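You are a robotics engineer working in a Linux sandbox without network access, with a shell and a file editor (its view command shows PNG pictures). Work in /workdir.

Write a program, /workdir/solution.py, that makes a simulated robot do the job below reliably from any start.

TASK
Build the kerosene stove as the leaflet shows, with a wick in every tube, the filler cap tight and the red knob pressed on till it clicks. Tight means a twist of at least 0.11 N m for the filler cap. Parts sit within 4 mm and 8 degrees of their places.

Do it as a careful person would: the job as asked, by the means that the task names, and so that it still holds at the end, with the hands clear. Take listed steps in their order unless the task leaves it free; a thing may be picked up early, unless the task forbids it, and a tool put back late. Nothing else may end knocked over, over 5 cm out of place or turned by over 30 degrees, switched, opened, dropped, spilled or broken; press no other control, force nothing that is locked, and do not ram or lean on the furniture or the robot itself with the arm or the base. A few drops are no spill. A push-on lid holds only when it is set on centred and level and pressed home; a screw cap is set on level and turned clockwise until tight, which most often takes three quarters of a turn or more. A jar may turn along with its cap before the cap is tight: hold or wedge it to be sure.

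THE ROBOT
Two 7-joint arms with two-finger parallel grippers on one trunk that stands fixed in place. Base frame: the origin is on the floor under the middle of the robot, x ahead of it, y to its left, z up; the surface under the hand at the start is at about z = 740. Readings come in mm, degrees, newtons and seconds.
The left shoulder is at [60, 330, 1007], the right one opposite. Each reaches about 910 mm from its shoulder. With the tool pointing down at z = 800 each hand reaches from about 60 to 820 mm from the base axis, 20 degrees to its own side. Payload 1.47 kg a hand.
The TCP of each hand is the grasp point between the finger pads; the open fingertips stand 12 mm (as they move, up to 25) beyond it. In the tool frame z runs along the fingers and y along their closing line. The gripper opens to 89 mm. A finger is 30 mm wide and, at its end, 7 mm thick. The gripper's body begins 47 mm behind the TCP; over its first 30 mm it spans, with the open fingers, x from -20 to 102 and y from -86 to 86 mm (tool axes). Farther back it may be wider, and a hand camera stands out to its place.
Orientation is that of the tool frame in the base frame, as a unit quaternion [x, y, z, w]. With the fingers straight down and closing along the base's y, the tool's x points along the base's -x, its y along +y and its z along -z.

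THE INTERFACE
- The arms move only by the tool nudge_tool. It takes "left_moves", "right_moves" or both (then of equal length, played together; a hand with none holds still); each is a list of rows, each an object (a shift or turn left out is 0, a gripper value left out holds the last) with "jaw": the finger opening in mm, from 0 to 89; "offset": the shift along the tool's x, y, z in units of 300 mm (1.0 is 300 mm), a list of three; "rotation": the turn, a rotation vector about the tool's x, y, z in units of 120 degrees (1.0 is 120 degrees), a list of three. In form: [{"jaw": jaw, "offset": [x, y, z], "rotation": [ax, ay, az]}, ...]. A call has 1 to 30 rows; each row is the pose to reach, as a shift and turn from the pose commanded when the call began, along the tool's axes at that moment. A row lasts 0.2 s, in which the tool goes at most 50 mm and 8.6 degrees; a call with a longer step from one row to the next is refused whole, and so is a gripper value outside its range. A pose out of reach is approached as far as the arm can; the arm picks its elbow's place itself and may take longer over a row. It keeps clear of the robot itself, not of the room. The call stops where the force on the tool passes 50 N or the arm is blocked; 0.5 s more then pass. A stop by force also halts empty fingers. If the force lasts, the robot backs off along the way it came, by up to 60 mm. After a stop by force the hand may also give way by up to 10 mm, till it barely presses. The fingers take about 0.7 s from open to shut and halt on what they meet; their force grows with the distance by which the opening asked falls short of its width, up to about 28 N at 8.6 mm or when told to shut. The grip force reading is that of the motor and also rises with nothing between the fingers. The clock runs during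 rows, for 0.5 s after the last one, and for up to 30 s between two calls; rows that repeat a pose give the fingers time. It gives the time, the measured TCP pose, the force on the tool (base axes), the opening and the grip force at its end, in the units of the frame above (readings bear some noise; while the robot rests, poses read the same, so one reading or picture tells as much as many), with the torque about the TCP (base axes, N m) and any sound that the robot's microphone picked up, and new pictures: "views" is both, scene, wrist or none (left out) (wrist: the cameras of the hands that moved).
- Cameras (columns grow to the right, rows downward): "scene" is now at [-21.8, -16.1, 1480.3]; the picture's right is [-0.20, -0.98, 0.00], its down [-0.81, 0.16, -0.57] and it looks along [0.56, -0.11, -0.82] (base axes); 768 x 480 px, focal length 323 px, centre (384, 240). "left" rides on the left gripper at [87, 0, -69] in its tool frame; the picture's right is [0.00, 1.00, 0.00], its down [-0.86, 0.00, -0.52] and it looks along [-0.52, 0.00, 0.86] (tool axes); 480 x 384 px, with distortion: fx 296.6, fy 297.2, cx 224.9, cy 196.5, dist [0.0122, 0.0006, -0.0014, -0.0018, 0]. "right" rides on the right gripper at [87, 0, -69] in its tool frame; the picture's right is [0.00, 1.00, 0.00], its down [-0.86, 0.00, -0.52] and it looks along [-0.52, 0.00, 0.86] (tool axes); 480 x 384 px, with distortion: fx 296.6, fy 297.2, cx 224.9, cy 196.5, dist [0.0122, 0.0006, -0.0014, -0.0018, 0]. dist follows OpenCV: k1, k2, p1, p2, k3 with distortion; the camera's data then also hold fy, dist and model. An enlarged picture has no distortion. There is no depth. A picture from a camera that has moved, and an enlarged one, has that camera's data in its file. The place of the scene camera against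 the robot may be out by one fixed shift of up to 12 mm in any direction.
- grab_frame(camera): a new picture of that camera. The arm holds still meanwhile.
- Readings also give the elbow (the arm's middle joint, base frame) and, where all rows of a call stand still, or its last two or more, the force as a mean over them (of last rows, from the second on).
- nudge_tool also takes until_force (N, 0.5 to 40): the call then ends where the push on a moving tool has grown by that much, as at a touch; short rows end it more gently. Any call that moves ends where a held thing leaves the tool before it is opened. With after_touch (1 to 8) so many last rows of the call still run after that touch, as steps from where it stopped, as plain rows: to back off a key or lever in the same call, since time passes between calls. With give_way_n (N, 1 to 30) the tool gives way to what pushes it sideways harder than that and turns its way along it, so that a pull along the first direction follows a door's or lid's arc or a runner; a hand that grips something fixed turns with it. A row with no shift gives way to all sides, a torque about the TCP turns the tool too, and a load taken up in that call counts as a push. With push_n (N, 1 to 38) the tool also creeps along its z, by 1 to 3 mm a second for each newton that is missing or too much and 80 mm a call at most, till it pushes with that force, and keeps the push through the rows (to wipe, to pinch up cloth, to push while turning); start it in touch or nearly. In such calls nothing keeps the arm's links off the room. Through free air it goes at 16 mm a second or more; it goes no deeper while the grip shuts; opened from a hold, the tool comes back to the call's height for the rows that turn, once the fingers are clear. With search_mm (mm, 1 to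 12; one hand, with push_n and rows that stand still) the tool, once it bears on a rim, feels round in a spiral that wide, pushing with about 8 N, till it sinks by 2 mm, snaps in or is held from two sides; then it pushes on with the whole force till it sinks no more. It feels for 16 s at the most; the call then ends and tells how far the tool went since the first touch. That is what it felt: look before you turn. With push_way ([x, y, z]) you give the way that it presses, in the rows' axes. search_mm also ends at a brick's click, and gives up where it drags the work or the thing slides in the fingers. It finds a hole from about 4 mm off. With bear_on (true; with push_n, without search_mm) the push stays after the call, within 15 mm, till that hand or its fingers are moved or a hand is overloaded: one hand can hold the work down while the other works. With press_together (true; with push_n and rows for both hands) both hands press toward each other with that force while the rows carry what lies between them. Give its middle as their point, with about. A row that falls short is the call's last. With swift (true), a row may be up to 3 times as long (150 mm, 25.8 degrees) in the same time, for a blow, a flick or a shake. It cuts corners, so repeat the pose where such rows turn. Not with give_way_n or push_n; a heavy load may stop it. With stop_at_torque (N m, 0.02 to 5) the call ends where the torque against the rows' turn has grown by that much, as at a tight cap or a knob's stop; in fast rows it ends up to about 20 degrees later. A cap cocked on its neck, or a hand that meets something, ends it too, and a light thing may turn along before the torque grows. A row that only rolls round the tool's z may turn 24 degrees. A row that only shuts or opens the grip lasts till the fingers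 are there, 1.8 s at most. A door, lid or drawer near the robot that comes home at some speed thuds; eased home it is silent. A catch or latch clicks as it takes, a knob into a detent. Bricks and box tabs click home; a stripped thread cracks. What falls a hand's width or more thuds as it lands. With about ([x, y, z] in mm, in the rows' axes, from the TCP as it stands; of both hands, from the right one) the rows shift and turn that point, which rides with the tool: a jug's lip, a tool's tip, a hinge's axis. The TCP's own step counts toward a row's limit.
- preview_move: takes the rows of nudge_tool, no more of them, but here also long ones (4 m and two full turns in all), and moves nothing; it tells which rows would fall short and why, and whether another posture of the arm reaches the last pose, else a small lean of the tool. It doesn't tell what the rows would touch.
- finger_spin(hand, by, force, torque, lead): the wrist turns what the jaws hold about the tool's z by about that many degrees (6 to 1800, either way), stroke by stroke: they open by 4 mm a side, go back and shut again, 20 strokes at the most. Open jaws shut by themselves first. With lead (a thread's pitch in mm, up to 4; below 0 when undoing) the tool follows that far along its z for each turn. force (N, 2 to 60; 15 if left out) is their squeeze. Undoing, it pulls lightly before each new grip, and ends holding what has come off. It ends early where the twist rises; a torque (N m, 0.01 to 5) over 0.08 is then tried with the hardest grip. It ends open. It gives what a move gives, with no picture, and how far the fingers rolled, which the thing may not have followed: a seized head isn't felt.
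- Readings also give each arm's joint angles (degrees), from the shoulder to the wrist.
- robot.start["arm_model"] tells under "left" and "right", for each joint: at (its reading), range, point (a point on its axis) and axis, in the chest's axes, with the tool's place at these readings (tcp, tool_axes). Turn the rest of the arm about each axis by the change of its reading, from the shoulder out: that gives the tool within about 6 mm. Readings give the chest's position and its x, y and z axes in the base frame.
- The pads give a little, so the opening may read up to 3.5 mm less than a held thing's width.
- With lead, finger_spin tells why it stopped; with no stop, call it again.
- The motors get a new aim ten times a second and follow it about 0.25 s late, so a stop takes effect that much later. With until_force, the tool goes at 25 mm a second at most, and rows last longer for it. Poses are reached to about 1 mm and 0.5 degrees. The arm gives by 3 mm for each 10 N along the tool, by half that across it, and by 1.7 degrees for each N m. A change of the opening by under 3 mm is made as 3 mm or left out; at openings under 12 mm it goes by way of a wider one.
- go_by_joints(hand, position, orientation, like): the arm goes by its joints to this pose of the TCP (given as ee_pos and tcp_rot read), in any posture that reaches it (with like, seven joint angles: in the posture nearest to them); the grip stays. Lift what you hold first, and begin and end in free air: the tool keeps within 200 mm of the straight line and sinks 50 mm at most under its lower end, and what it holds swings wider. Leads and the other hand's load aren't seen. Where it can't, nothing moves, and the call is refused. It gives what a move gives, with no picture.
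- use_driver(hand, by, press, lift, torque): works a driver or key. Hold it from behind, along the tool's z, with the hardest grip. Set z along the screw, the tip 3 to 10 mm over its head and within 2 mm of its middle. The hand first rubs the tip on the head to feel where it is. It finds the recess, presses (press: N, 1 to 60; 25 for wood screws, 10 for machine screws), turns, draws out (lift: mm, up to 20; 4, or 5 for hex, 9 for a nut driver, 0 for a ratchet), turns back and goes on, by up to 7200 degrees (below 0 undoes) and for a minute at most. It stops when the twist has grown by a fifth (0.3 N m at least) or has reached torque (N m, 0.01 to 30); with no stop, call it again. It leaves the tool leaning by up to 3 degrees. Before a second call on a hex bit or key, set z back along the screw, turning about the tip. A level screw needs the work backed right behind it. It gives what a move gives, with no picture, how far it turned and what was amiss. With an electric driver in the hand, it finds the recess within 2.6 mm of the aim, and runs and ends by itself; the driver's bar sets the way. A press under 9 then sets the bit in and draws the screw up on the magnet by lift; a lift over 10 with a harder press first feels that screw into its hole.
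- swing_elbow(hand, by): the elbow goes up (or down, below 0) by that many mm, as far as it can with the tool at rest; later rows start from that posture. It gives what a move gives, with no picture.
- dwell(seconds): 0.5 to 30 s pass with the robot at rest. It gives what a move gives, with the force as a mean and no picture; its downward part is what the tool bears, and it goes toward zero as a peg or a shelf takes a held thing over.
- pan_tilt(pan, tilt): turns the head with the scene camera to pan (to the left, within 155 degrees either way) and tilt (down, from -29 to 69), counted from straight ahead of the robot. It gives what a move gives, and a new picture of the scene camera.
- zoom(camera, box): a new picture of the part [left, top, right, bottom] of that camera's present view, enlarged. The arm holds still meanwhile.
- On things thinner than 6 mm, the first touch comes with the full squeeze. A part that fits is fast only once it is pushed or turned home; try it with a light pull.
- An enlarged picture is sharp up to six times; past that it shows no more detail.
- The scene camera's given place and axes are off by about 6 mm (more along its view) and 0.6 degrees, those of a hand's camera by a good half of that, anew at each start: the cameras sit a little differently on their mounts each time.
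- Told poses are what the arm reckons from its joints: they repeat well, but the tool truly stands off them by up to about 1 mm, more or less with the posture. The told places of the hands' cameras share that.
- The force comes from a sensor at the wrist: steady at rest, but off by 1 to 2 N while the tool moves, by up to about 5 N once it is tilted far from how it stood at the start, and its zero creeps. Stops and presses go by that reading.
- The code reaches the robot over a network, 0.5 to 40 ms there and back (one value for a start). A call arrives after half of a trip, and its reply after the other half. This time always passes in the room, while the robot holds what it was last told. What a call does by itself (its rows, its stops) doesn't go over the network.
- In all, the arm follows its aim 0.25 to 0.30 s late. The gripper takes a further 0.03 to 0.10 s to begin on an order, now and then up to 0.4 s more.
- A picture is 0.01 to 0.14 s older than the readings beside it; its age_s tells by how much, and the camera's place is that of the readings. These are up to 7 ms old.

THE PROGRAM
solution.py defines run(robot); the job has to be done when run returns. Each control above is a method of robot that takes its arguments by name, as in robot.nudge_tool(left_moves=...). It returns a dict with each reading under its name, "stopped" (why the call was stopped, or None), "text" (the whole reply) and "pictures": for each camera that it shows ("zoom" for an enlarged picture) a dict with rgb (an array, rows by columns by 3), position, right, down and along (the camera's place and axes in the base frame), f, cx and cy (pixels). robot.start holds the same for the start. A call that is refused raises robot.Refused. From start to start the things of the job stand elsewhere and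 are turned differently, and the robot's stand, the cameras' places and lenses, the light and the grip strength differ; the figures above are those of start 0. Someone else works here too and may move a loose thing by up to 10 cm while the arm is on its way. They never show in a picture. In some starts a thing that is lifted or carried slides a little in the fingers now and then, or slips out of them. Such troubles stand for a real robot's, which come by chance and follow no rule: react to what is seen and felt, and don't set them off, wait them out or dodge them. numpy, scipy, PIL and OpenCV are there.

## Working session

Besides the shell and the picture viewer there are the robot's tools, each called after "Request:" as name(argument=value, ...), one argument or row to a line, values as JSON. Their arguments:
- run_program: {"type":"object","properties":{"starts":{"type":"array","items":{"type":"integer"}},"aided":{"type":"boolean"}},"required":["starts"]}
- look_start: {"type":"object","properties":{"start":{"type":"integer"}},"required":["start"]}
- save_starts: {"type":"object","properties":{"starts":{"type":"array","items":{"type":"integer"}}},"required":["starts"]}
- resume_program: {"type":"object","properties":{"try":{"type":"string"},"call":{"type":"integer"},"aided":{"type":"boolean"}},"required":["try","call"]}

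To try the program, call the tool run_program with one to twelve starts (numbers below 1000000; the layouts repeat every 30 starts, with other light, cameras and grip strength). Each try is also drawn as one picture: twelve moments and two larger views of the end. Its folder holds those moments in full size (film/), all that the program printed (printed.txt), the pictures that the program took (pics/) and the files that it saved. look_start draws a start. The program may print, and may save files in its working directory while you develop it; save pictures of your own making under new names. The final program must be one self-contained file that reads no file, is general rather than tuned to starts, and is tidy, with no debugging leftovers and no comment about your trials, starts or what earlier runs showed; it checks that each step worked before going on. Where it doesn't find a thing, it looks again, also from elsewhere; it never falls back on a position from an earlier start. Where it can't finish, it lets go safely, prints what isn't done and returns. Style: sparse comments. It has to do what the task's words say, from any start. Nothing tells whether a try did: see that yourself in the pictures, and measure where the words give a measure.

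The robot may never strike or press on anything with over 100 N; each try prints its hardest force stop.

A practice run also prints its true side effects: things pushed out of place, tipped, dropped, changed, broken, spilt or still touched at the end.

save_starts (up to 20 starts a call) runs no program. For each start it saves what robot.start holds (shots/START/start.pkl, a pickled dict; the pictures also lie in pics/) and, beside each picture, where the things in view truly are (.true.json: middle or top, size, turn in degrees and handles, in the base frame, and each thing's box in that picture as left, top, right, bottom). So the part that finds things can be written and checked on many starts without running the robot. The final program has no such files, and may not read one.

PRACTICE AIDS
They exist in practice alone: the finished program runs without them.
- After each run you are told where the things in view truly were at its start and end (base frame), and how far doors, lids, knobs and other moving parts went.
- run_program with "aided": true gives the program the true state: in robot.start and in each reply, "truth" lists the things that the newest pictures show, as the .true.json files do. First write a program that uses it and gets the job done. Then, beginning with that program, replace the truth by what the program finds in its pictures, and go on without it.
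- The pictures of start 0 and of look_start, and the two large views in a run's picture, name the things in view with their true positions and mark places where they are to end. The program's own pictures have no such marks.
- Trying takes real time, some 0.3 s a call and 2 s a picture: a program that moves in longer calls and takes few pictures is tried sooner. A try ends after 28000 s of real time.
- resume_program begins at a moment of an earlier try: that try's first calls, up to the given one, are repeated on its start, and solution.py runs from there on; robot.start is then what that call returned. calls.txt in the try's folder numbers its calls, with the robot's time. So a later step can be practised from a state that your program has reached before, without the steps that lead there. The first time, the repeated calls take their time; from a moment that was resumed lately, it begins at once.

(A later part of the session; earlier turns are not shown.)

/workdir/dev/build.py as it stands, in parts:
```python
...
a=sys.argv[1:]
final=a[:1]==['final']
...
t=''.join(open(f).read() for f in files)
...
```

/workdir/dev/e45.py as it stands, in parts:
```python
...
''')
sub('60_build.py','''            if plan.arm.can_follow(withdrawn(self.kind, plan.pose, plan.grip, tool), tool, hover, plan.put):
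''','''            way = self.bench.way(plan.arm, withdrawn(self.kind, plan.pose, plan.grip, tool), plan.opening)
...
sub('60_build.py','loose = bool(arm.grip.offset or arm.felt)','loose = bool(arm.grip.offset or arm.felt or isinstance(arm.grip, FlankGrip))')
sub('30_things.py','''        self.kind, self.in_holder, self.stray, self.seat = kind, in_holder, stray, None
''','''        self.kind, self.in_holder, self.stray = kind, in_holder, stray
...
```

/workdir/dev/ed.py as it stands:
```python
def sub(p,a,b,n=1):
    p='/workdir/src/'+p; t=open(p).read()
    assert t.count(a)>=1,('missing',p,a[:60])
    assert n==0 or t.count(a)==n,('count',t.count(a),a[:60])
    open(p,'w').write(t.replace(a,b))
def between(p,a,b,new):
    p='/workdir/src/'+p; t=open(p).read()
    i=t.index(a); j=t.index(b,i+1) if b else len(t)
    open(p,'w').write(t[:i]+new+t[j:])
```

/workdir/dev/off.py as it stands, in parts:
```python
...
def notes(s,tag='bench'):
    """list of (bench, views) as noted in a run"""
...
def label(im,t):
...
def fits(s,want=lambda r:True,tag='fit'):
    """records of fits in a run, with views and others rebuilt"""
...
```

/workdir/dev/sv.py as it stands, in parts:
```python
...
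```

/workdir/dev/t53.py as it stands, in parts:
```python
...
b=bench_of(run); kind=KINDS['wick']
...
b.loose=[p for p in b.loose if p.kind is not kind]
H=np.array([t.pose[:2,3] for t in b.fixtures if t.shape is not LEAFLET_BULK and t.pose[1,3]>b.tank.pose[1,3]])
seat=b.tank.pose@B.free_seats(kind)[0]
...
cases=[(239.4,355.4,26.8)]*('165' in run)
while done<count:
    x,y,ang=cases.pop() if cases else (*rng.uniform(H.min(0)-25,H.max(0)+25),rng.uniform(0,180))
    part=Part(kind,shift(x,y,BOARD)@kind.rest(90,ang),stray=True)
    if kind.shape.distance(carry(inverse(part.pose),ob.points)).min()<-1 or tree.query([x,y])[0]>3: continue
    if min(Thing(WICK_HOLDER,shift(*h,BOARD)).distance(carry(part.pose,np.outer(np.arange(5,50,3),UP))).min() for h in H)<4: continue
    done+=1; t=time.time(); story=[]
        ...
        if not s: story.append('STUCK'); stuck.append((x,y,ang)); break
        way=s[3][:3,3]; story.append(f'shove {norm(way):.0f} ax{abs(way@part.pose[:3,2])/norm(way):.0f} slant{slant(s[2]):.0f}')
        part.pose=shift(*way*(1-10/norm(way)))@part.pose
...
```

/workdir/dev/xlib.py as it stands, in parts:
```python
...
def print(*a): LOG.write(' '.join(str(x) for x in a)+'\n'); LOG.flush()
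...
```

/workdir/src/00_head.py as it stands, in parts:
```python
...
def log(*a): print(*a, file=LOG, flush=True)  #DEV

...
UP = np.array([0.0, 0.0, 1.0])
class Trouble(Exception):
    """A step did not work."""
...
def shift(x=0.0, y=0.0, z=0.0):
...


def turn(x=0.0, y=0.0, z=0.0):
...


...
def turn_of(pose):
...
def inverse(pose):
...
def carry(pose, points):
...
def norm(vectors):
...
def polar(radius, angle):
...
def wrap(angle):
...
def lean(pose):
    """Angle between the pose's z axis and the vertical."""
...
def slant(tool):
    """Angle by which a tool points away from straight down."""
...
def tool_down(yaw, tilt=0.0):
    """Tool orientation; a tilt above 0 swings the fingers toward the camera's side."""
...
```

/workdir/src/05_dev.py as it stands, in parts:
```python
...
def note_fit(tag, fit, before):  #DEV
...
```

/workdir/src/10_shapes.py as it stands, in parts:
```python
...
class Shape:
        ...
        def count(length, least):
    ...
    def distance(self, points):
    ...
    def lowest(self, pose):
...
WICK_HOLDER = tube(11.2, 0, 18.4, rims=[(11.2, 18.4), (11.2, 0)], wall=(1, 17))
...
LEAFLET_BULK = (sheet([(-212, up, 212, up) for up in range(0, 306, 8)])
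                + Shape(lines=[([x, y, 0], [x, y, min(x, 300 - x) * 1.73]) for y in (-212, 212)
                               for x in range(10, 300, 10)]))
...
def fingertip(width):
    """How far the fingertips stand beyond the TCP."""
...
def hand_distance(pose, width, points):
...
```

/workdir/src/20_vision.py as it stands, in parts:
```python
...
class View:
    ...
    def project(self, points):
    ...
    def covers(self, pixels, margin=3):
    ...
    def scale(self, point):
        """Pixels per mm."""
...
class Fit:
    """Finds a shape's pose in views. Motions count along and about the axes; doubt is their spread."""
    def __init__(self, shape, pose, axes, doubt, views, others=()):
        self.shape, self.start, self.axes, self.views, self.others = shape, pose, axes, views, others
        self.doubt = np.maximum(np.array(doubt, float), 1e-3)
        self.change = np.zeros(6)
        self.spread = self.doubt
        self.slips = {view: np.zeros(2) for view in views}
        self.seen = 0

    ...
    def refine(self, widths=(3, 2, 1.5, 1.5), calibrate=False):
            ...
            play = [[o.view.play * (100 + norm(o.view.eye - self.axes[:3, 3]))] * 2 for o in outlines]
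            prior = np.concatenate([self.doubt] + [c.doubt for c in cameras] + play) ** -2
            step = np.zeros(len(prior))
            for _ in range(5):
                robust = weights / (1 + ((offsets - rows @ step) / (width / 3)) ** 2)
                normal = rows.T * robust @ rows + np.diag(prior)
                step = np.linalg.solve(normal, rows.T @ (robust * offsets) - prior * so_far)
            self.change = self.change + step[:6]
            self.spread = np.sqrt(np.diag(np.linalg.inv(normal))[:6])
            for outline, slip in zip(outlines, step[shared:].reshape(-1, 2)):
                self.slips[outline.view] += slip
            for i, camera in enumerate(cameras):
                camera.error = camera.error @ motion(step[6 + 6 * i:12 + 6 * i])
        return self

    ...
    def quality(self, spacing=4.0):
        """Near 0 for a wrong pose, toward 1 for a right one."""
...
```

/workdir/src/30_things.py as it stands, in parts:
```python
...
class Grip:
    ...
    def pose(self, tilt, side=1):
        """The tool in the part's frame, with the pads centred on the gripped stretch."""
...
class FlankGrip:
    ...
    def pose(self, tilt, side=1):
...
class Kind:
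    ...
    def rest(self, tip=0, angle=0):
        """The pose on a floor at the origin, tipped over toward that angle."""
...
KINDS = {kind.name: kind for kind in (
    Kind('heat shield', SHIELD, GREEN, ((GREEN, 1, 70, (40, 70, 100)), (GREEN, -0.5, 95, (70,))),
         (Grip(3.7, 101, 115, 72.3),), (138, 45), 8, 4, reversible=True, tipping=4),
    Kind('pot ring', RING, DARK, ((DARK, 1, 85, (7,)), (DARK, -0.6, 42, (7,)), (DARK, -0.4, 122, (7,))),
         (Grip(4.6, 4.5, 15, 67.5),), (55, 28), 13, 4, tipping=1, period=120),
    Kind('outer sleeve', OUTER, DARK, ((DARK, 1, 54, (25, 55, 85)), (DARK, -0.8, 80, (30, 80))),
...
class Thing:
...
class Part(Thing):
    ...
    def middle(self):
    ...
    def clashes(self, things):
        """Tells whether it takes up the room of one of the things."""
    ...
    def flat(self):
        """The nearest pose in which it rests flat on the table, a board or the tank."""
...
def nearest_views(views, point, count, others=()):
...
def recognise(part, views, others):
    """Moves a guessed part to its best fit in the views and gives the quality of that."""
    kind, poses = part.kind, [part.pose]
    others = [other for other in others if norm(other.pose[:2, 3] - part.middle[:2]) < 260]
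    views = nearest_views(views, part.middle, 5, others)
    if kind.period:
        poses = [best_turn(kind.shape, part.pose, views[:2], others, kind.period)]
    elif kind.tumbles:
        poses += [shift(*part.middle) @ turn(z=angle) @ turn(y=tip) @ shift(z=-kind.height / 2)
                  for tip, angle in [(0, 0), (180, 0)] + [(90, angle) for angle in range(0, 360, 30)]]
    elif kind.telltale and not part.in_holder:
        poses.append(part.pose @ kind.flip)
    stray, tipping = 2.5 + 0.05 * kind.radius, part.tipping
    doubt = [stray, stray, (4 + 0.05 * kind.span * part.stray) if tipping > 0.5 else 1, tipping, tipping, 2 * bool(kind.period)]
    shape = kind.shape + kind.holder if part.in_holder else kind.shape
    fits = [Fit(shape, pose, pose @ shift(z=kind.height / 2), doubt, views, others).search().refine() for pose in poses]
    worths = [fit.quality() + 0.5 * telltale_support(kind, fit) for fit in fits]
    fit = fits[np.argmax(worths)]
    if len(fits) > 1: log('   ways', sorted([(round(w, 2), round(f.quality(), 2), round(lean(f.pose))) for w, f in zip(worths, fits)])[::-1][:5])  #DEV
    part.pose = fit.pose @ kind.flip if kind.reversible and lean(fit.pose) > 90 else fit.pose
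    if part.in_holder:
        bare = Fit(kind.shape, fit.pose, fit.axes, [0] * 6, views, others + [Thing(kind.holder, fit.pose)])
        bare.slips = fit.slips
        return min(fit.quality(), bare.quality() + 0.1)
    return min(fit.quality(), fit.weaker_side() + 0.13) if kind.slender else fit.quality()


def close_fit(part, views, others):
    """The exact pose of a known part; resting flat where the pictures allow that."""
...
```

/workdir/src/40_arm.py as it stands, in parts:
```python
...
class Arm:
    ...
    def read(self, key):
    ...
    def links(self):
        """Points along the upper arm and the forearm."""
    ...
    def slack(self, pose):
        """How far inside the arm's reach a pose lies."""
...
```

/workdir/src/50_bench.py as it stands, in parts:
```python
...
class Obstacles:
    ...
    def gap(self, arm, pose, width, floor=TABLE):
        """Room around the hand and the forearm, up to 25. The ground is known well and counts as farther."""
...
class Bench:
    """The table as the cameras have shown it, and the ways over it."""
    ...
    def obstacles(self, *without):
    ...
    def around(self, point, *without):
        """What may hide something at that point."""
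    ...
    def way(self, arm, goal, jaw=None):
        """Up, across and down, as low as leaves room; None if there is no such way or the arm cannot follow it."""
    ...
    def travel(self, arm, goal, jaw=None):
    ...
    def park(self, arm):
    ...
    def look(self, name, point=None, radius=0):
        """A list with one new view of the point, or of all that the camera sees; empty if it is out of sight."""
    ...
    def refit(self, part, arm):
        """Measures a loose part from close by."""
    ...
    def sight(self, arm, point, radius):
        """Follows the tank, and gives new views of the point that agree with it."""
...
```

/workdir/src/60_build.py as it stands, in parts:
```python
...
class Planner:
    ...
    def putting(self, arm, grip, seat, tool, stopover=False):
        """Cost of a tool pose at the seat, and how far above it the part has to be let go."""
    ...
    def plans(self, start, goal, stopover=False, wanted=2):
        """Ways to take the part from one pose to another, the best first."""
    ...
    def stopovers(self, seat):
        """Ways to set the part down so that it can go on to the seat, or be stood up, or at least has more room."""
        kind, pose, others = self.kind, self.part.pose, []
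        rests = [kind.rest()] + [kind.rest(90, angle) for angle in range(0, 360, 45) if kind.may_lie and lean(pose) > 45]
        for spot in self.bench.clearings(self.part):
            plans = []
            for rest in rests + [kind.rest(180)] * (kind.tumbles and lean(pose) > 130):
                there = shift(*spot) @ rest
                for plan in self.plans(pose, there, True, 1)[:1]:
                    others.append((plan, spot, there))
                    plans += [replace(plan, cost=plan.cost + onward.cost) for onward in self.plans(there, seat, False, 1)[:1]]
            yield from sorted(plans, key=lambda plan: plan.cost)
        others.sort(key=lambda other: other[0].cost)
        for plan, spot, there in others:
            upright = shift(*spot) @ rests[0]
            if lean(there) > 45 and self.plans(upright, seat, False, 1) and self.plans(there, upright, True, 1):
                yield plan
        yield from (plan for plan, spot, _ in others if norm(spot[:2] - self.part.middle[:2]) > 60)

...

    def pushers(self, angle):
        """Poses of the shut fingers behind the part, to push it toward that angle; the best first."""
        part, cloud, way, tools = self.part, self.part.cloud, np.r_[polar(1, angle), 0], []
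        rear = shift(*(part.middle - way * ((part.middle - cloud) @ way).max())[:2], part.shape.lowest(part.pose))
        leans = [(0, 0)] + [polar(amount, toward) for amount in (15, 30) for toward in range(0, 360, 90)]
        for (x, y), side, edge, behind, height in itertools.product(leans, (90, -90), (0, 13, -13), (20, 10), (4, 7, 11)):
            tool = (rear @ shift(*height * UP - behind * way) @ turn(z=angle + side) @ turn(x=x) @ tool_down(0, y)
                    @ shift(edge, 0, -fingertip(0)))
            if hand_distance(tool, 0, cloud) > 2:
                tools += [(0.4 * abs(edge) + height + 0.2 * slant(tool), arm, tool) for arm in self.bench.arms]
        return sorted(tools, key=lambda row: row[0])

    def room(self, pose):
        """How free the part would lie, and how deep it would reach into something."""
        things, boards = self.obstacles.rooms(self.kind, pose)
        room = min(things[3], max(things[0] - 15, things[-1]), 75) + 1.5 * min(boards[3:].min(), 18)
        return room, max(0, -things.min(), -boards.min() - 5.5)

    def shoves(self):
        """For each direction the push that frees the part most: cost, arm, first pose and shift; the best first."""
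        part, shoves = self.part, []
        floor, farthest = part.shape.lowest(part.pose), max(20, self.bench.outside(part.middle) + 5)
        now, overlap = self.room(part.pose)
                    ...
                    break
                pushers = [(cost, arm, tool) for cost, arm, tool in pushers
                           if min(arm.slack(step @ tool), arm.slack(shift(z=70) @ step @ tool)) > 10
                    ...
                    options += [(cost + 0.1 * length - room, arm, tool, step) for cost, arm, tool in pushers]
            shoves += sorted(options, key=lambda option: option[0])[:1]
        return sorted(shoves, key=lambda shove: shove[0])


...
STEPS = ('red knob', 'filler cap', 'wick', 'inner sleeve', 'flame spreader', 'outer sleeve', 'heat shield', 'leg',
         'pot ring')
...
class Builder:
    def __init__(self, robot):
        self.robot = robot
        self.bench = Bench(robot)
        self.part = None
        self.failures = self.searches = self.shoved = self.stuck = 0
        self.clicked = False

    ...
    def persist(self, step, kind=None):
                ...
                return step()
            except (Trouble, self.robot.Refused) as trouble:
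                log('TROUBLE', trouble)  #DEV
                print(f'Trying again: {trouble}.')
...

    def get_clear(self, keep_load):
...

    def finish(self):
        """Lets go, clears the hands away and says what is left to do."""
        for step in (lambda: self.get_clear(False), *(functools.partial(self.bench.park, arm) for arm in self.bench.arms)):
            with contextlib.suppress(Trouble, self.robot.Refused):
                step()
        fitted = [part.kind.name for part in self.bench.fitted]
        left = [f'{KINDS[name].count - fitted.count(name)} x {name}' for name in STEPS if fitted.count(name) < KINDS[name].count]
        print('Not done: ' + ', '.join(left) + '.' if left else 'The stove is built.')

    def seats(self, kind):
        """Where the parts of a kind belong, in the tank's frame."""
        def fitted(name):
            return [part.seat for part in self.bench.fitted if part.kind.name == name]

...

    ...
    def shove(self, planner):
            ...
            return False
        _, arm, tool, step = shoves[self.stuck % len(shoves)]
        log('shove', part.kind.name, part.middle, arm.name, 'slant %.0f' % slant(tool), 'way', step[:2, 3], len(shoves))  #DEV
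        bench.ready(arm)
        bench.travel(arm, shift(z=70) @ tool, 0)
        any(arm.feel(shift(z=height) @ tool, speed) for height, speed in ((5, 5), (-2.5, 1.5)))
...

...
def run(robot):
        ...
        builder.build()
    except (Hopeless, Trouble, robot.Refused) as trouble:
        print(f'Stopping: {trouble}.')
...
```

View /workdir/view/a.png

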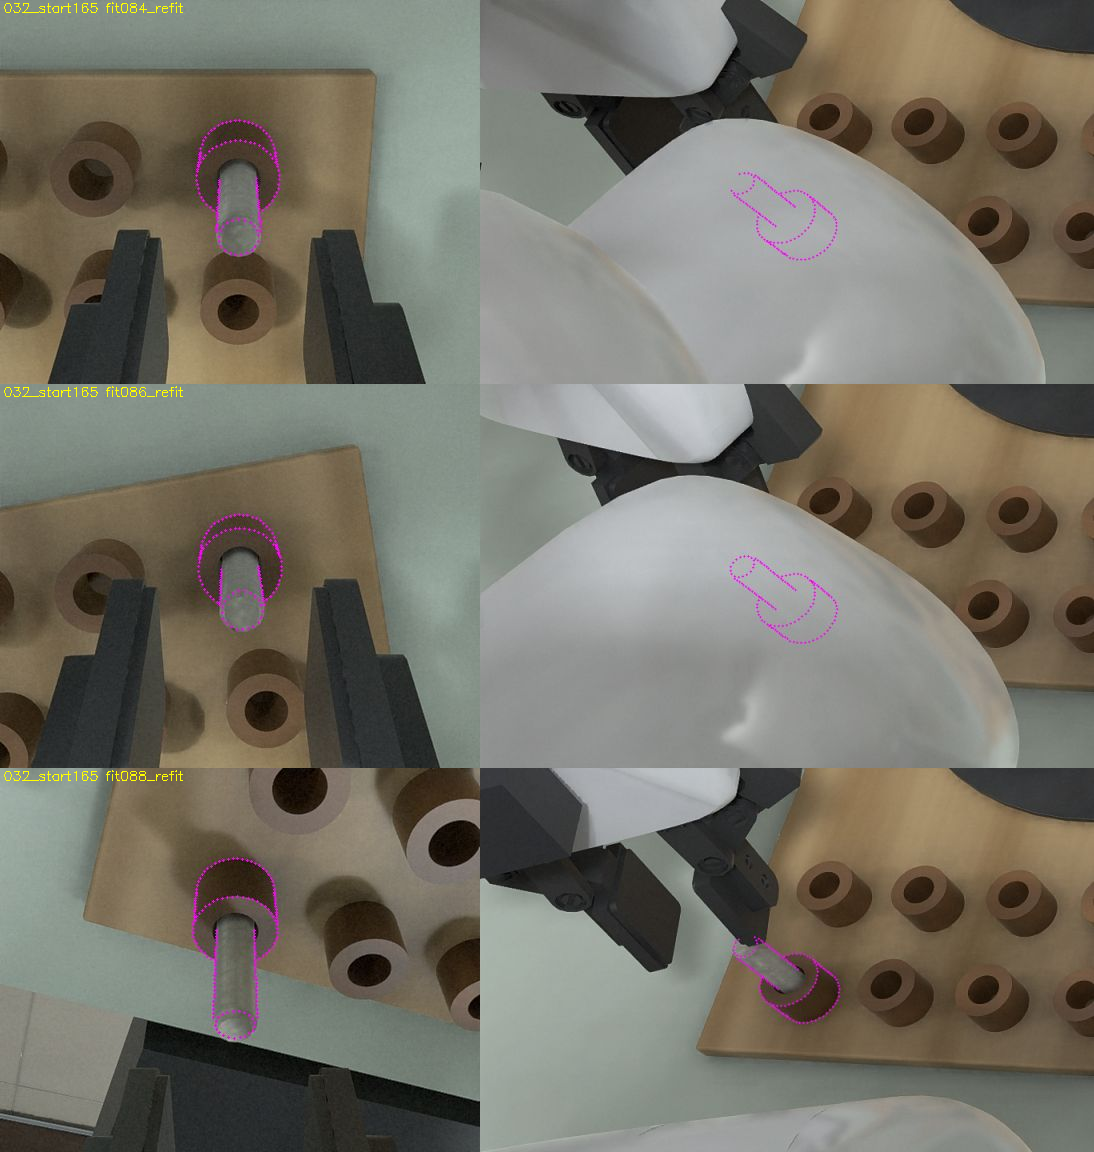

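```bash
cd /workdir && cat > dev/t57.py <<'E'
exec(open('/workdir/dev/off.py').read())
r=next(fits('032_start165',lambda r:r['n']==84))
v=r['views'][1]; p=carry(r['pose'],25*UP)
ray=(p-v.eye)/norm(p-v.eye); L=v.links-v.eye
print(np.sqrt(norm(L)**2-(L@ray)**2).round(), v.links[:13].round(), v.eye)
# distance map over the picture
im=v.rgb.copy(); im[v.free<128]//=2
cv2.imwrite('/workdir/view/a.png',im[...,::-1])
E
python3 dev/t57.py
```

```text
[ 98.  92.  87.  84.  81.  80.  80.  81.  90. 105. 125. 147. 171. 531. 512. 492. 473. 454. 436. 436. 419. 411. 410. 418. 434. 457.] [[  60.  330. 1007.]
 [  50.  304. 1060.]
 [  40.  279. 1113.]
 [  30.  253. 1165.]
 [  20.  228. 1218.]
 [  10.  202. 1271.]
 [  10.  202. 1271.]
 [  47.  238. 1244.]
 [  85.  274. 1216.]
 [ 122.  310. 1189.]
 [ 159.  345. 1161.]
 [ 197.  381. 1134.]
 [ 234.  417. 1107.]] [ -18.52    5.48 1465.4 ]
```

```bash
cd /workdir && python3 - <<'E'
import sys; sys.path.insert(0,'dev')
from ed import *
between('50_bench.py',"    def refit(self","    def sight(self",'''    def refit(self, part, arm):
        """Measures a loose part from close by; by the hand's camera alone if the arm is in the other's way."""
        radius = 25 + part.kind.span
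        close, far = self.look(arm.name, part.middle, radius), self.look('scene', part.middle, radius + 20)
        for views, least in (close + far, 0.35), (close, 0.45):
            fit = close_fit(part, views, self.around(part.middle, part))
            note_fit('refit', fit, part.pose)  #DEV
            if fit.quality() > least:
                part.pose = fit.pose
                return
        raise Trouble(f'the {part.kind.name} is not where it was')

''')
E
cat src/00_head.py; grep -n "TROUBLE\|^shove\|stopover True" runs/032_*/printed.txt | cut -c1-200
```

```text
"""Assembles the kerosene stove in the leaflet's order. Units: mm, degrees, N, N m."""
import contextlib
import functools
import itertools
from dataclasses import dataclass, replace

import cv2
import numpy as np
from scipy.spatial import ConvexHull, cKDTree
from scipy.spatial.transform import Rotation
import pickle, time  #DEV
LOG = open('log.txt', 'w') if 'OFFLINE' not in globals() else None  #DEV
np.set_printoptions(precision=2, suppress=True, linewidth=200)  #DEV
def log(*a): print(*a, file=LOG, flush=True)  #DEV

TABLE = 740.0
BOARD, SHELF = TABLE + 9.0, TABLE + 55.0
UP = np.array([0.0, 0.0, 1.0])


class Trouble(Exception):
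    """A step did not work."""


class Hopeless(Exception):
    """Another go would not help."""


# ---------------------------------------------------------------- poses (4 x 4)

def shift(x=0.0, y=0.0, z=0.0):
    pose = np.eye(4)
    pose[:3, 3] = x, y, z
    return pose


def turn(x=0.0, y=0.0, z=0.0):
    pose = np.eye(4)
    pose[:3, :3] = cv2.Rodrigues(np.radians([x, y, z], dtype=float))[0]
    return pose


def motion(change):
    return shift(*change[:3]) @ turn(*change[3:])


def turn_of(pose):
    return Rotation.from_matrix(pose[:3, :3]).as_rotvec(degrees=True)


def inverse(pose):
    return np.linalg.inv(pose)


def row_count(a, b, speed):
    """How many rows the step from a to b is worth, at that many mm a row."""
    return max(norm(b[:3, 3] - a[:3, 3]) / speed, norm(turn_of(inverse(a) @ b)) / 7.8, 1e-6)


def carry(pose, points):
    return np.asarray(points) @ pose[:3, :3].T + pose[:3, 3]


def norm(vectors):
    return np.linalg.norm(vectors, axis=-1)


def polar(radius, angle):
    return radius * np.cos(np.radians(angle)), radius * np.sin(np.radians(angle))


def wrap(angle):
    return (angle + 180) % 360 - 180


def lean(pose):
    """Angle between the pose's z axis and the vertical."""
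    return float(np.degrees(np.arccos(np.clip(pose[2, 2], -1, 1))))


def slant(tool):
    """Angle by which a tool points away from straight down."""
    return 180 - lean(tool)


def heading(pose):
    return np.degrees(np.arctan2(-pose[0, 1], pose[1, 1]))


def tool_down(yaw, tilt=0.0):
    """Tool orientation; a tilt above 0 swings the fingers toward the camera's side."""
    return turn(z=yaw) @ turn(y=180 + tilt)
```

```bash
cd /workdir && cat dev/build.py && python3 dev/build.py final && cp solution.py /tmp/final.py && python3 dev/build.py && awk 'length>120{print FILENAME": "FNR": "length": "$0}' /tmp/final.py | cut -c1-170; wc /tmp/final.py; python3 - <<'E'
import ast,re,collections
src=open('/tmp/final.py').read(); t=ast.parse(src)
names=collections.Counter(n.id for n in ast.walk(t) if isinstance(n,ast.Name) and isinstance(n.ctx,ast.Load))
attrs=collections.Counter(n.attr for n in ast.walk(t) if isinstance(n,ast.Attribute) and isinstance(n.ctx,ast.Load))
for n in ast.walk(t):
    if isinstance(n,(ast.FunctionDef,ast.ClassDef)) and not names[n.name] and not attrs[n.name] and not n.name.startswith('__'): print('unused def',n.name)
    if isinstance(n,ast.Attribute) and isinstance(n.ctx,ast.Store) and not attrs[n.attr]: print('unused attr',n.attr)
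for n in t.body:
    if isinstance(n,ast.Assign):
        for m in ast.walk(n):
            if isinstance(m,ast.Name) and isinstance(m.ctx,ast.Store) and not names[m.id]: print('unused global',m.id)
for f in ast.walk(t):
    if isinstance(f,ast.FunctionDef):
        L={m.id for m in ast.walk(f) if isinstance(m,ast.Name) and isinstance(m.ctx,ast.Load)}
        S={m.id for m in ast.walk(f) if isinstance(m,ast.Name) and isinstance(m.ctx,ast.Store)}|{a.arg for a in f.args.args}
        for s in S-L-{'_','self'}: print('unused local',f.name,s)
E
```

```text
import sys,glob,re
# usage: build.py [final] | build.py files...
a=sys.argv[1:]
final=a[:1]==['final']
files=sorted(glob.glob('/workdir/src/[0-9]*.py')) if not a or final else a
t=''.join(open(f).read() for f in files)
if final:
    t='\n'.join(l for l in t.split('\n') if not l.rstrip().endswith('#DEV'))
    t=re.sub(r'\n{4,}','\n\n\n',t).rstrip()+'\n'
open('/workdir/solution.py','w').write(t)
compile(t,'solution.py','exec'); print(len(t.split('\n')),'lines')
2262 lines
2328 lines
/tmp/final.py: 527: 122:             changes = dice.multivariate_normal(np.zeros(6), cover, tries, method='eigh') * (np.arange(tries) > 0)[:, None]
/tmp/final.py: 980: 128:     doubt = [stray, stray, (4 + 0.05 * kind.span * part.stray) if tipping > 0.5 else 1, tipping, tipping, 2 * bool(kind.period)]
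/tmp/final.py: 997: 124:     others = [other for other in others if other.shape is not kind.holder or norm(other.pose[:2, 3] - part.middle[:2]) > 15]
/tmp/final.py: 1001: 122:     if norm(turn_of(inverse(flat.pose) @ fit.pose)) < 0.7 * part.tipping and norm(flat.pose[:3, 3] - fit.pose[:3, 3]) < 6:
/tmp/final.py: 1018: 125:             if len(found) < count and (quality > 0.42 or quality > 0.3 and worth > 0.8) and not part.clashes(others + found):
/tmp/final.py: 1268: 123:             near = (norm(local[:, :2]) < kind.radius + 25) & (np.abs(local[:, 2] - kind.height / 2) < kind.height / 2 + 25)
/tmp/final.py: 1395: 124:         for wind, tilt, aside, more in itertools.product(range(25, 340, 10), range(-10, 50, 10), (10, 18, 26, 34), (0, 60)):
/tmp/final.py: 1559: 127:         fit = Fit(part.shape, part.pose, part.axes, [2, 2, 1.5, 1, 1, 0], nearest_views(views, part.middle, 3, others), others)
/tmp/final.py: 1741: 122:                 self.puttings[key] = np.array([self.putting(arm, grip, goal, goal @ take, stopover)[0] for take in takes])
/tmp/final.py: 1756: 121:         rests = [kind.rest()] + [kind.rest(90, angle) for angle in range(0, 360, 45) if kind.may_lie and lean(pose) > 45]
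/tmp/final.py: 1763: 126:                     plans += [replace(plan, cost=plan.cost + onward.cost) for onward in self.plans(there, seat, False, 1)[:1]]
/tmp/final.py: 1789: 122:         for (x, y), side, edge, behind, height in itertools.product(leans, (90, -90), (0, 13, -13), (20, 10), (4, 7, 11)):
/tmp/final.py: 1807: 124:         for angle in np.angle(part.pose[:2, 2] @ [1, 1j], deg=True) + np.arange(0, 360, 90 if lean(part.pose) > 45 else 45):
/tmp/final.py: 1920: 123:         for step in (lambda: self.get_clear(False), *(functools.partial(self.bench.park, arm) for arm in self.bench.arms)):
/tmp/final.py: 1924: 129:         left = [f'{KINDS[name].count - fitted.count(name)} x {name}' for name in STEPS if fitted.count(name) < KINDS[name].count]
/tmp/final.py: 2138: 122:         """Lowers the held part into its guide, a little aside each time that it meets the rim; tells whether it is in."""
  2261  13565 111453 /tmp/final.py
unused def wrap
unused def run
unused attr spread
unused attr spread
unused local pose side
unused local pose side
```

```bash
cd /workdir && cat > dev/t58.py <<'E'
exec(open('/workdir/dev/off.py').read())
ims=[];seen=set()
for d in sorted(glob.glob('/workdir/runs/03[0-2]_*')+glob.glob('/workdir/runs/029_*')):
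    s=int(d.split('start')[1])
    if s%30 in seen: continue
    try: b,vs=next(notes(os.path.basename(d)))
    except Exception as e: continue
    L=[t for t in b.fixtures if t.shape is LEAFLET_BULK]
    if not L: continue
    seen.add(s%30)
    P=carry(L[0].pose@turn(y=30),[[0,210,300],[0,-210,300],[0,-210,0],[0,210,0]])
    best=max(vs,key=lambda v:v.covers(v.project(P),-20).sum()*10+v.scale(P.mean(0))*(v.camera.name=='scene'))
    H=cv2.getPerspectiveTransform(np.float32(best.project(P)),np.float32([[0,0],[252,0],[252,180],[0,180]]))
    ims.append(label(cv2.warpPerspective(((best.rgb/255)**.7*255).astype(np.uint8),H,(252,180)),s))
print(len(ims))
while len(ims)%6: ims.append(ims[0]*0)
cv2.imwrite('/workdir/view/a.png',np.vstack([np.hstack(ims[i:i+6]) for i in range(0,len(ims),6)])[...,::-1])
E
python3 dev/t58.py
```

```text
26
```

View /workdir/view/a.png

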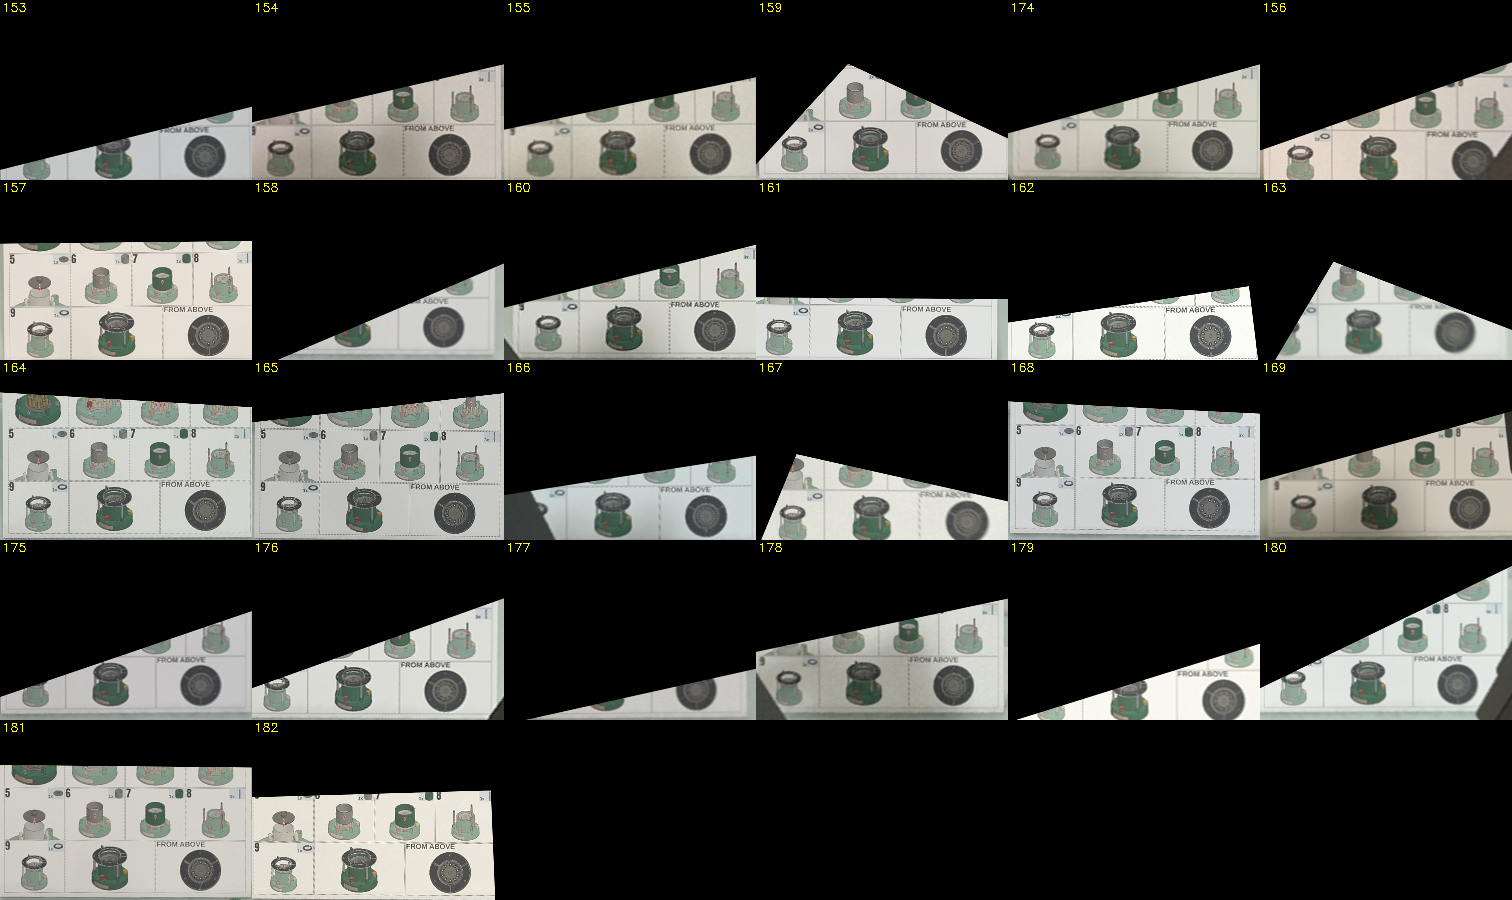

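```bash
cd /workdir && grep -n "wrap(" src/*.py dev/p_*.py | cut -c1-120; python3 - <<'E'
import sys; sys.path.insert(0,'dev')
from ed import *
sub('00_head.py','''def wrap(angle):
    return (angle + 180) % 360 - 180


''','')
sub('20_vision.py',"        self.spread = self.doubt\n","        self.spread = self.doubt  #DEV\n")
sub('20_vision.py',"np.diag(np.linalg.inv(normal))[:6])\n","np.diag(np.linalg.inv(normal))[:6])  #DEV\n")
sub('20_vision.py',"""            changes = dice.multivariate_normal(np.zeros(6), cover, tries, method='eigh') * (np.arange(tries) > 0)[:, None]
            score = 0
""","""            changes = dice.multivariate_normal(np.zeros(6), cover, tries, method='eigh')
            changes[0] = score = 0
""")
sub('30_things.py',"""    stray, tipping = 2.5 + 0.05 * kind.radius, part.tipping
    doubt = [stray, stray, (4 + 0.05 * kind.span * part.stray) if tipping > 0.5 else 1, tipping, tipping, 2 * bool(kind.period)]
""","""    aside, tipping = 2.5 + 0.05 * kind.radius, part.tipping
    upward = 4 + 0.05 * kind.span * part.stray if tipping > 0.5 else 1
    doubt = [aside, aside, upward, tipping, tipping, 2 * bool(kind.period)]
""")
sub('30_things.py',"""    others = [other for other in others if other.shape is not kind.holder or norm(other.pose[:2, 3] - part.middle[:2]) > 15]
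""","""    others = [other for other in others
              if other.shape is not kind.holder or norm(other.pose[:2, 3] - part.middle[:2]) > 15]
""")
sub('30_things.py',"""    if norm(turn_of(inverse(flat.pose) @ fit.pose)) < 0.7 * part.tipping and norm(flat.pose[:3, 3] - fit.pose[:3, 3]) < 6:
""","""    miss = inverse(flat.pose) @ fit.pose
    if norm(turn_of(miss)) < 0.7 * part.tipping and norm(miss[:3, 3]) < 6:
""")
sub('30_things.py',"""            if len(found) < count and (quality > 0.42 or quality > 0.3 and worth > 0.8) and not part.clashes(others + found):
""","""            likely = quality > 0.42 or quality > 0.3 and worth > 0.8
            if likely and len(found) < count and not part.clashes(others + found):
""")
sub('50_bench.py',"""            near = (norm(local[:, :2]) < kind.radius + 25) & (np.abs(local[:, 2] - kind.height / 2) < kind.height / 2 + 25)
""","""            near = (norm(local[:, :2]) < kind.radius + 25) & (local[:, 2] > -25) & (local[:, 2] < kind.height + 25)
""")
sub('50_bench.py',"""        for wind, tilt, aside, more in itertools.product(range(25, 340, 10), range(-10, 50, 10), (10, 18, 26, 34), (0, 60)):
""","""        for wind, tilt, aside, more in itertools.product(range(25, 340, 10), range(-10, 50, 10), (10, 18, 26, 34),
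                                                         (0, 60)):
""")
sub('50_bench.py',"""        fit = Fit(part.shape, part.pose, part.axes, [2, 2, 1.5, 1, 1, 0], nearest_views(views, part.middle, 3, others), others)
""","""        views = nearest_views(views, part.middle, 3, others)
        fit = Fit(part.shape, part.pose, part.axes, [2, 2, 1.5, 1, 1, 0], views, others)
""")
sub('60_build.py',"""                self.puttings[key] = np.array([self.putting(arm, grip, goal, goal @ take, stopover)[0] for take in takes])
""","""                self.puttings[key] = [self.putting(arm, grip, goal, goal @ take, stopover)[0] for take in takes]
""")
sub('60_build.py',"""        rests = [kind.rest()] + [kind.rest(90, angle) for angle in range(0, 360, 45) if kind.may_lie and lean(pose) > 45]
""","""        rests = [kind.rest()]
        if kind.may_lie and lean(pose) > 45:
            rests += [kind.rest(90, angle) for angle in range(0, 360, 45)]
        if kind.tumbles and lean(pose) > 130:
            rests.append(kind.rest(180))
""")
sub('60_build.py',"            for rest in rests + [kind.rest(180)] * (kind.tumbles and lean(pose) > 130):\n","            for rest in rests:\n")
sub('60_build.py',"""                    plans += [replace(plan, cost=plan.cost + onward.cost) for onward in self.plans(there, seat, False, 1)[:1]]
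""","""                    for onward in self.plans(there, seat, False, 1)[:1]:
                        plans.append(replace(plan, cost=plan.cost + onward.cost))
""")
sub('60_build.py',"""        for (x, y), side, edge, behind, height in itertools.product(leans, (90, -90), (0, 13, -13), (20, 10), (4, 7, 11)):
""","""        for (x, y), side, edge, behind, height in itertools.product(leans, (90, -90), (0, 13, -13), (20, 10),
                                                                    (4, 7, 11)):
""")
sub('60_build.py',"""        for angle in np.angle(part.pose[:2, 2] @ [1, 1j], deg=True) + np.arange(0, 360, 90 if lean(part.pose) > 45 else 45):
""","""        lengthwise = np.angle(part.pose[:2, 2] @ [1, 1j], deg=True)
        for angle in lengthwise + np.arange(0, 360, 90 if lean(part.pose) > 45 else 45):
""")
between('60_build.py',"    def finish(self):","    def seats(self",'''    def finish(self):
        """Lets go, clears the hands away and says what is left to do."""
        with contextlib.suppress(*self.mishaps):
            self.get_clear(keep_load=False)
        for arm in self.bench.arms:
            with contextlib.suppress(*self.mishaps):
                self.bench.park(arm)
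        fitted = [part.kind.name for part in self.bench.fitted]
        undone = {name: KINDS[name].count - fitted.count(name) for name in STEPS}
        undone = [f'{count} x {name}' for name, count in undone.items() if count]
        print(f'Not done: {", ".join(undone)}.' if undone else 'The stove is built.')

''')
sub('60_build.py','"""Lowers the held part into its guide, a little aside each time that it meets the rim; tells whether it is in."""','"""Lowers the held part into its guide, a little aside whenever it meets the rim; tells whether it is in."""')
sub('60_build.py',"        self.robot = robot\n        self.bench = Bench(robot)\n","        self.bench = Bench(robot)\n        self.mishaps = Trouble, robot.Refused, ValueError\n")
sub('60_build.py',"except (Trouble, self.robot.Refused) as trouble:\n                log('TROUBLE', trouble)  #DEV","except self.mishaps as trouble:\n                log('TROUBLE', trouble, '' if isinstance(trouble, Trouble) else __import__('traceback').format_exc())  #DEV")
sub('60_build.py',"except (Hopeless, Trouble, robot.Refused) as trouble:","except (Hopeless, *builder.mishaps) as trouble:")
E
grep -n "self.robot" src/60_build.py; cat dev/p_drop.py dev/p_drop2.py
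```

```text
src/00_head.py:72:def wrap(angle):
262:            log(f'==== {kind and kind.name} go {self.failures} t {self.robot_time():.0f} cpu {time.process_time():.0f}')  #DEV


_dice = [None]
_play = Arm.play
_dropped = {}
CHANCE = {'wick': 0.25, 'leg': 0.35, 'red knob': 0.3, 'filler cap': 0.3}
def _faulty(self, poses, jaw=None, **options):
    part = self.load
    if _dice[0] is None:
        _dice[0] = np.random.default_rng(int(self.robot.start['pictures']['scene']['rgb'].sum()) % 100000)
    if part is not None and not options and jaw is None and len(poses) > 3 and not np.allclose(poses[0], poses[-1], atol=0.5):
        if id(part) not in _dropped:
            _dropped[id(part)] = [part, _dice[0].integers(2, 18) if _dice[0].random() < CHANCE.get(part.kind.name, 0.4) and sum(p.kind is part.kind and n == -2 for p, n in _dropped.values()) < min(part.kind.count, 3) else -1]
        k = _dropped[id(part)][1]
        if k >= len(poses):
            _dropped[id(part)][1] -= len(poses)
        elif k >= 0:
            _dropped[id(part)][1] = -2
            rows = self.rows(poses[:k + 2]); width = self.width
            for r in rows[max(k - 1, 0):]: r['jaw'] = max(width + 5, 12)
            self.reply = self.robot.nudge_tool(**{f'{self.name}_moves': rows}); self.aim = self.pose
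            log('#### dropped', part.kind.name, (self.pose @ self.hold)[:3, 3])
            if self.jaws(0) > 1.5: log('#### still held')
            raise Trouble('still held after the drop')
    return _play(self, poses, jaw, **options)
Arm.play = _faulty

_dice = [None]
_play = Arm.play
_dropped = {}
_bench = []
_init = Bench.__init__
def _init2(self, robot):
    _init(self, robot); _bench.append(self)
Bench.__init__ = _init2
CHANCE = {'wick': (0.4, 45, 135), 'leg': (0.8, 100, 170)}
def _faulty(self, poses, jaw=None, **options):
    part = self.load
    if _dice[0] is None:
        _dice[0] = np.random.default_rng(int(self.robot.start['pictures']['scene']['rgb'].sum()) % 100000)
    if part is not None and part.kind.name in CHANCE and not options and jaw is None and len(poses) > 3:
        chance, lo, hi = CHANCE[part.kind.name]
        if id(part) not in _dropped:
            _dropped[id(part)] = [part, _dice[0].uniform(lo, hi) if _dice[0].random() < chance and not part.stray else -1]
        near = [i for i, p in enumerate(poses) if norm((p @ self.hold)[:2, 3] - _bench[0].tank.pose[:2, 3]) < _dropped[id(part)][1]]
        if near:
            k = near[0]; _dropped[id(part)][1] = -2
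            _play(self, poses[:max(k - 3, 0)])
            rows = self.rows(poses[max(k - 3, 0):k + 2]); width = self.width
            for r in rows[min(2, len(rows) - 1):]: r['jaw'] = max(width + 5, 12)
            self.reply = self.robot.nudge_tool(**{f'{self.name}_moves': rows}); self.aim = self.pose
            log('#### dropped', part.kind.name, (self.pose @ self.hold)[:3, 3], 'tank', _bench[0].tank.pose[:2, 3])
            if self.jaws(0) > 1.5: log('#### still held')
            raise Trouble('still held after the drop')
    return _play(self, poses, jaw, **options)
Arm.play = _faulty

def _build(self):
    for arm in self.bench.arms:
        arm.move(arm.within_reach(shift(z=max(0, 1130 - arm.aim[2, 3])) @ arm.aim))
        arm.untwist()
    self.persist(self.bench.get_bearings)
    for kind in (KINDS[name] for name in STEPS if name not in ('inner sleeve', 'flame spreader', 'pot ring')):
        try:
            while self.free_seats(kind):
                self.persist(functools.partial(self.mount, kind), kind)
        except Hopeless as h:
            log('#### hopeless', kind.name, h); print('HOPELESS', kind.name, h); self.get_clear(False)
Builder.build = _build
```

```bash
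cd /workdir && grep -c . /dev/null; for d in runs/02[4-9]_* runs/03*; do grep -H "slipped\|left the tool\|Stopping" $d/printed.txt | cut -c1-110; done | awk -F: '{print $3 $4}' | sort | uniq -c | sort -rn | head; ls -d runs/02[4-9]_* runs/03* | wc -l; (time python3 dev/t53.py 032_start184 40 > /tmp/mc184.txt) 2>&1 | grep real & (python3 dev/t53.py 032_start165 40 > /tmp/mc165.txt); wait; tail -n 1 /tmp/mc184.txt /tmp/mc165.txt; grep STUCK /tmp/mc184.txt /tmp/mc165.txt; head -1 /tmp/mc165.txt
```

```text
0
     28  the wick slipped out of the fingers.
     19  the leg slipped out of the fingers.
      8  the pot ring slipped out of the fingers.
      5  it failed again and again.
      4  the red knob slipped out of the fingers.
      3  the inner sleeve slipped out of the fingers.
      3  the filler cap slipped out of the fingers.
      2  the heat shield slipped out of the fingers.
      2  the flame spreader slipped out of the fingers.
      2  out of reach.
63
real	0m1.842s
==> /tmp/mc184.txt <==

==> /tmp/mc165.txt <==
stuck 13 of 40
/tmp/mc165.txt:259 410 76 ['STUCK'] 9s
/tmp/mc165.txt:228 364 88 ['STUCK'] 9s
/tmp/mc165.txt:279 315 169 ['STUCK'] 9s
/tmp/mc165.txt:264 408 98 ['STUCK'] 9s
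/tmp/mc165.txt:270 402 88 ['STUCK'] 9s
/tmp/mc165.txt:280 436 7 ['STUCK'] 9s
/tmp/mc165.txt:280 312 168 ['STUCK'] 10s
/tmp/mc165.txt:265 322 107 ['STUCK'] 11s
/tmp/mc165.txt:280 396 20 ['STUCK'] 9s
/tmp/mc165.txt:265 412 97 ['STUCK'] 8s
/tmp/mc165.txt:279 320 161 ['STUCK'] 10s
/tmp/mc165.txt:269 412 119 ['STUCK'] 9s
/tmp/mc165.txt:277 315 10 ['STUCK'] 10s
259 410 76 ['STUCK'] 9s
```

```bash
cd /workdir && cp -r src src_bak_1100 && python3 - <<'E'
import sys; sys.path.insert(0,'dev')
from ed import *
between('60_build.py',"    def pushers(self","    def room(self",'''    def pushers(self, angle):
        """Cost, arm, pose and opening of a hand behind the part, to push it toward that angle; the best first.
        The back of the shut fingers pushes, or in a narrow place the edge of one finger."""
        part, cloud, way, pushers = self.part, self.part.cloud, np.r_[polar(1, angle), 0], []
        rear = shift(*(part.middle - way * ((part.middle - cloud) @ way).max())[:2], part.shape.lowest(part.pose))
        leans = [(0, 0)] + [polar(amount, toward) for amount in (15, 30) for toward in range(0, 360, 90)]
        faces = [(0.4 * abs(x), roll, 0, x, 0) for roll in (90, -90) for x in (0, 13, -13)]
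        faces += [(25, 90 - 90 * edge, opening, 11 * edge, finger * (opening / 2 + 3))
                  for edge, finger, opening in itertools.product((1, -1), (1, -1), (27, 66))]
        for (x, y), (cost, roll, opening, *spot), behind, height in itertools.product(leans, faces, (20, 10), (4, 7, 11)):
            tool = (rear @ shift(*height * UP - behind * way) @ turn(z=angle + roll) @ turn(x=x) @ tool_down(0, y)
                    @ shift(*spot, -fingertip(opening)))
            if hand_distance(tool, opening, cloud) > 2:
                pushers += [(cost + height + 0.2 * slant(tool), arm, tool, opening) for arm in self.bench.arms]
        return sorted(pushers, key=lambda pusher: pusher[0])

''')
between('60_build.py',"                pushers = [(cost, arm, tool) for","            shoves += sorted",'''                pushers = [(cost, arm, tool, opening) for cost, arm, tool, opening in pushers
                           if min(arm.slack(step @ tool), arm.slack(shift(z=70) @ step @ tool)) > 10
                           and self.obstacles.gap(arm, step @ tool, opening, floor) > (1 if opening else 2.5)]
                if room > now + 8:
                    options += [(cost + 0.1 * length - room, *pusher, step) for cost, *pusher in pushers]
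''')
sub('60_build.py','''"""For each direction the push that frees the part most: cost, arm, first pose and shift; the best first."""''','''"""For each direction the push that frees the part most, as a pusher and its shift; the best first."""''')
sub('60_build.py',"_, arm, tool, step = shoves","_, arm, tool, opening, step = shoves")
sub('60_build.py',"bench.travel(arm, shift(z=70) @ tool, 0)","bench.travel(arm, shift(z=70) @ tool, opening)")
sub('60_build.py',"'way', step[:2, 3], len(shoves))","'way', step[:2, 3], 'open', opening, len(shoves))")
E
sed -i 's/s\[3\]\[:3,3\]/s[-1][:3,3]/; s/slant{slant(s\[2\]):.0f}/slant{slant(s[2]):.0f} o{s[3]}/' dev/t53.py dev/t33.py
python3 - <<'E'
p='/workdir/dev/t53.py'; t=open(p).read()
t=t.replace("    x,y,ang=cases.pop() if cases else","    given=bool(cases)\n    x,y,ang=cases.pop() if cases else")
t=t.replace("    if kind.shape.distance(carry(inverse(part.pose),ob.points)).min()<-1 or tree.query([x,y])[0]>3: continue","    if not given and (kind.shape.distance(carry(inverse(part.pose),ob.points)).min()<-1 or tree.query([x,y])[0]>3): continue")
t=t.replace("    if min(Thing(WICK_HOLDER","    if not given and min(Thing(WICK_HOLDER")
t=t.replace("H=np.array([t.pose[:2,3] for t in b.fixtures if t.shape is not LEAFLET_BULK and t.pose[1,3]>b.tank.pose[1,3]])","H=np.array([t.pose[:2,3] for t in b.fixtures if t.shape is not LEAFLET_BULK and t.pose[1,3]>b.tank.pose[1,3]]); print(len(H))")
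open(p,'w').write(t)
E
(python3 dev/t53.py 032_start188 40 > /tmp/mc188.txt 2>&1) & (python3 dev/t53.py 032_start165 41 > /tmp/mc165.txt 2>&1); wait; tail -n 1 /tmp/mc188.txt /tmp/mc165.txt; grep "STUCK\|shove" /tmp/mc188.txt /tmp/mc165.txt; head -2 /tmp/mc165.txt
```

```text
==> /tmp/mc188.txt <==
stuck 4 of 40

==> /tmp/mc165.txt <==
stuck 13 of 41
/tmp/mc188.txt:348 388 76 ['STUCK'] 14s
/tmp/mc188.txt:361 410 12 ['STUCK'] 14s
/tmp/mc188.txt:369 293 169 ['STUCK'] 16s
/tmp/mc188.txt:353 386 98 ['shove 100 ax1 slant30 o66', 'direct 44'] 23s
/tmp/mc188.txt:357 281 123 ['STUCK'] 19s
/tmp/mc165.txt:259 410 76 ['STUCK'] 12s
/tmp/mc165.txt:228 364 88 ['STUCK'] 11s
/tmp/mc165.txt:279 315 169 ['STUCK'] 13s
/tmp/mc165.txt:264 408 98 ['STUCK'] 12s
/tmp/mc165.txt:270 402 88 ['STUCK'] 12s
/tmp/mc165.txt:280 436 7 ['STUCK'] 13s
/tmp/mc165.txt:280 312 168 ['STUCK'] 16s
/tmp/mc165.txt:265 322 107 ['STUCK'] 14s
/tmp/mc165.txt:280 396 20 ['STUCK'] 12s
/tmp/mc165.txt:265 412 97 ['STUCK'] 12s
/tmp/mc165.txt:279 320 161 ['STUCK'] 15s
/tmp/mc165.txt:269 412 119 ['STUCK'] 12s
/tmp/mc165.txt:277 315 10 ['STUCK'] 15s
10
239 355 27 ['stopover 137 FlankGrip7 right slant 0'] 25s
```

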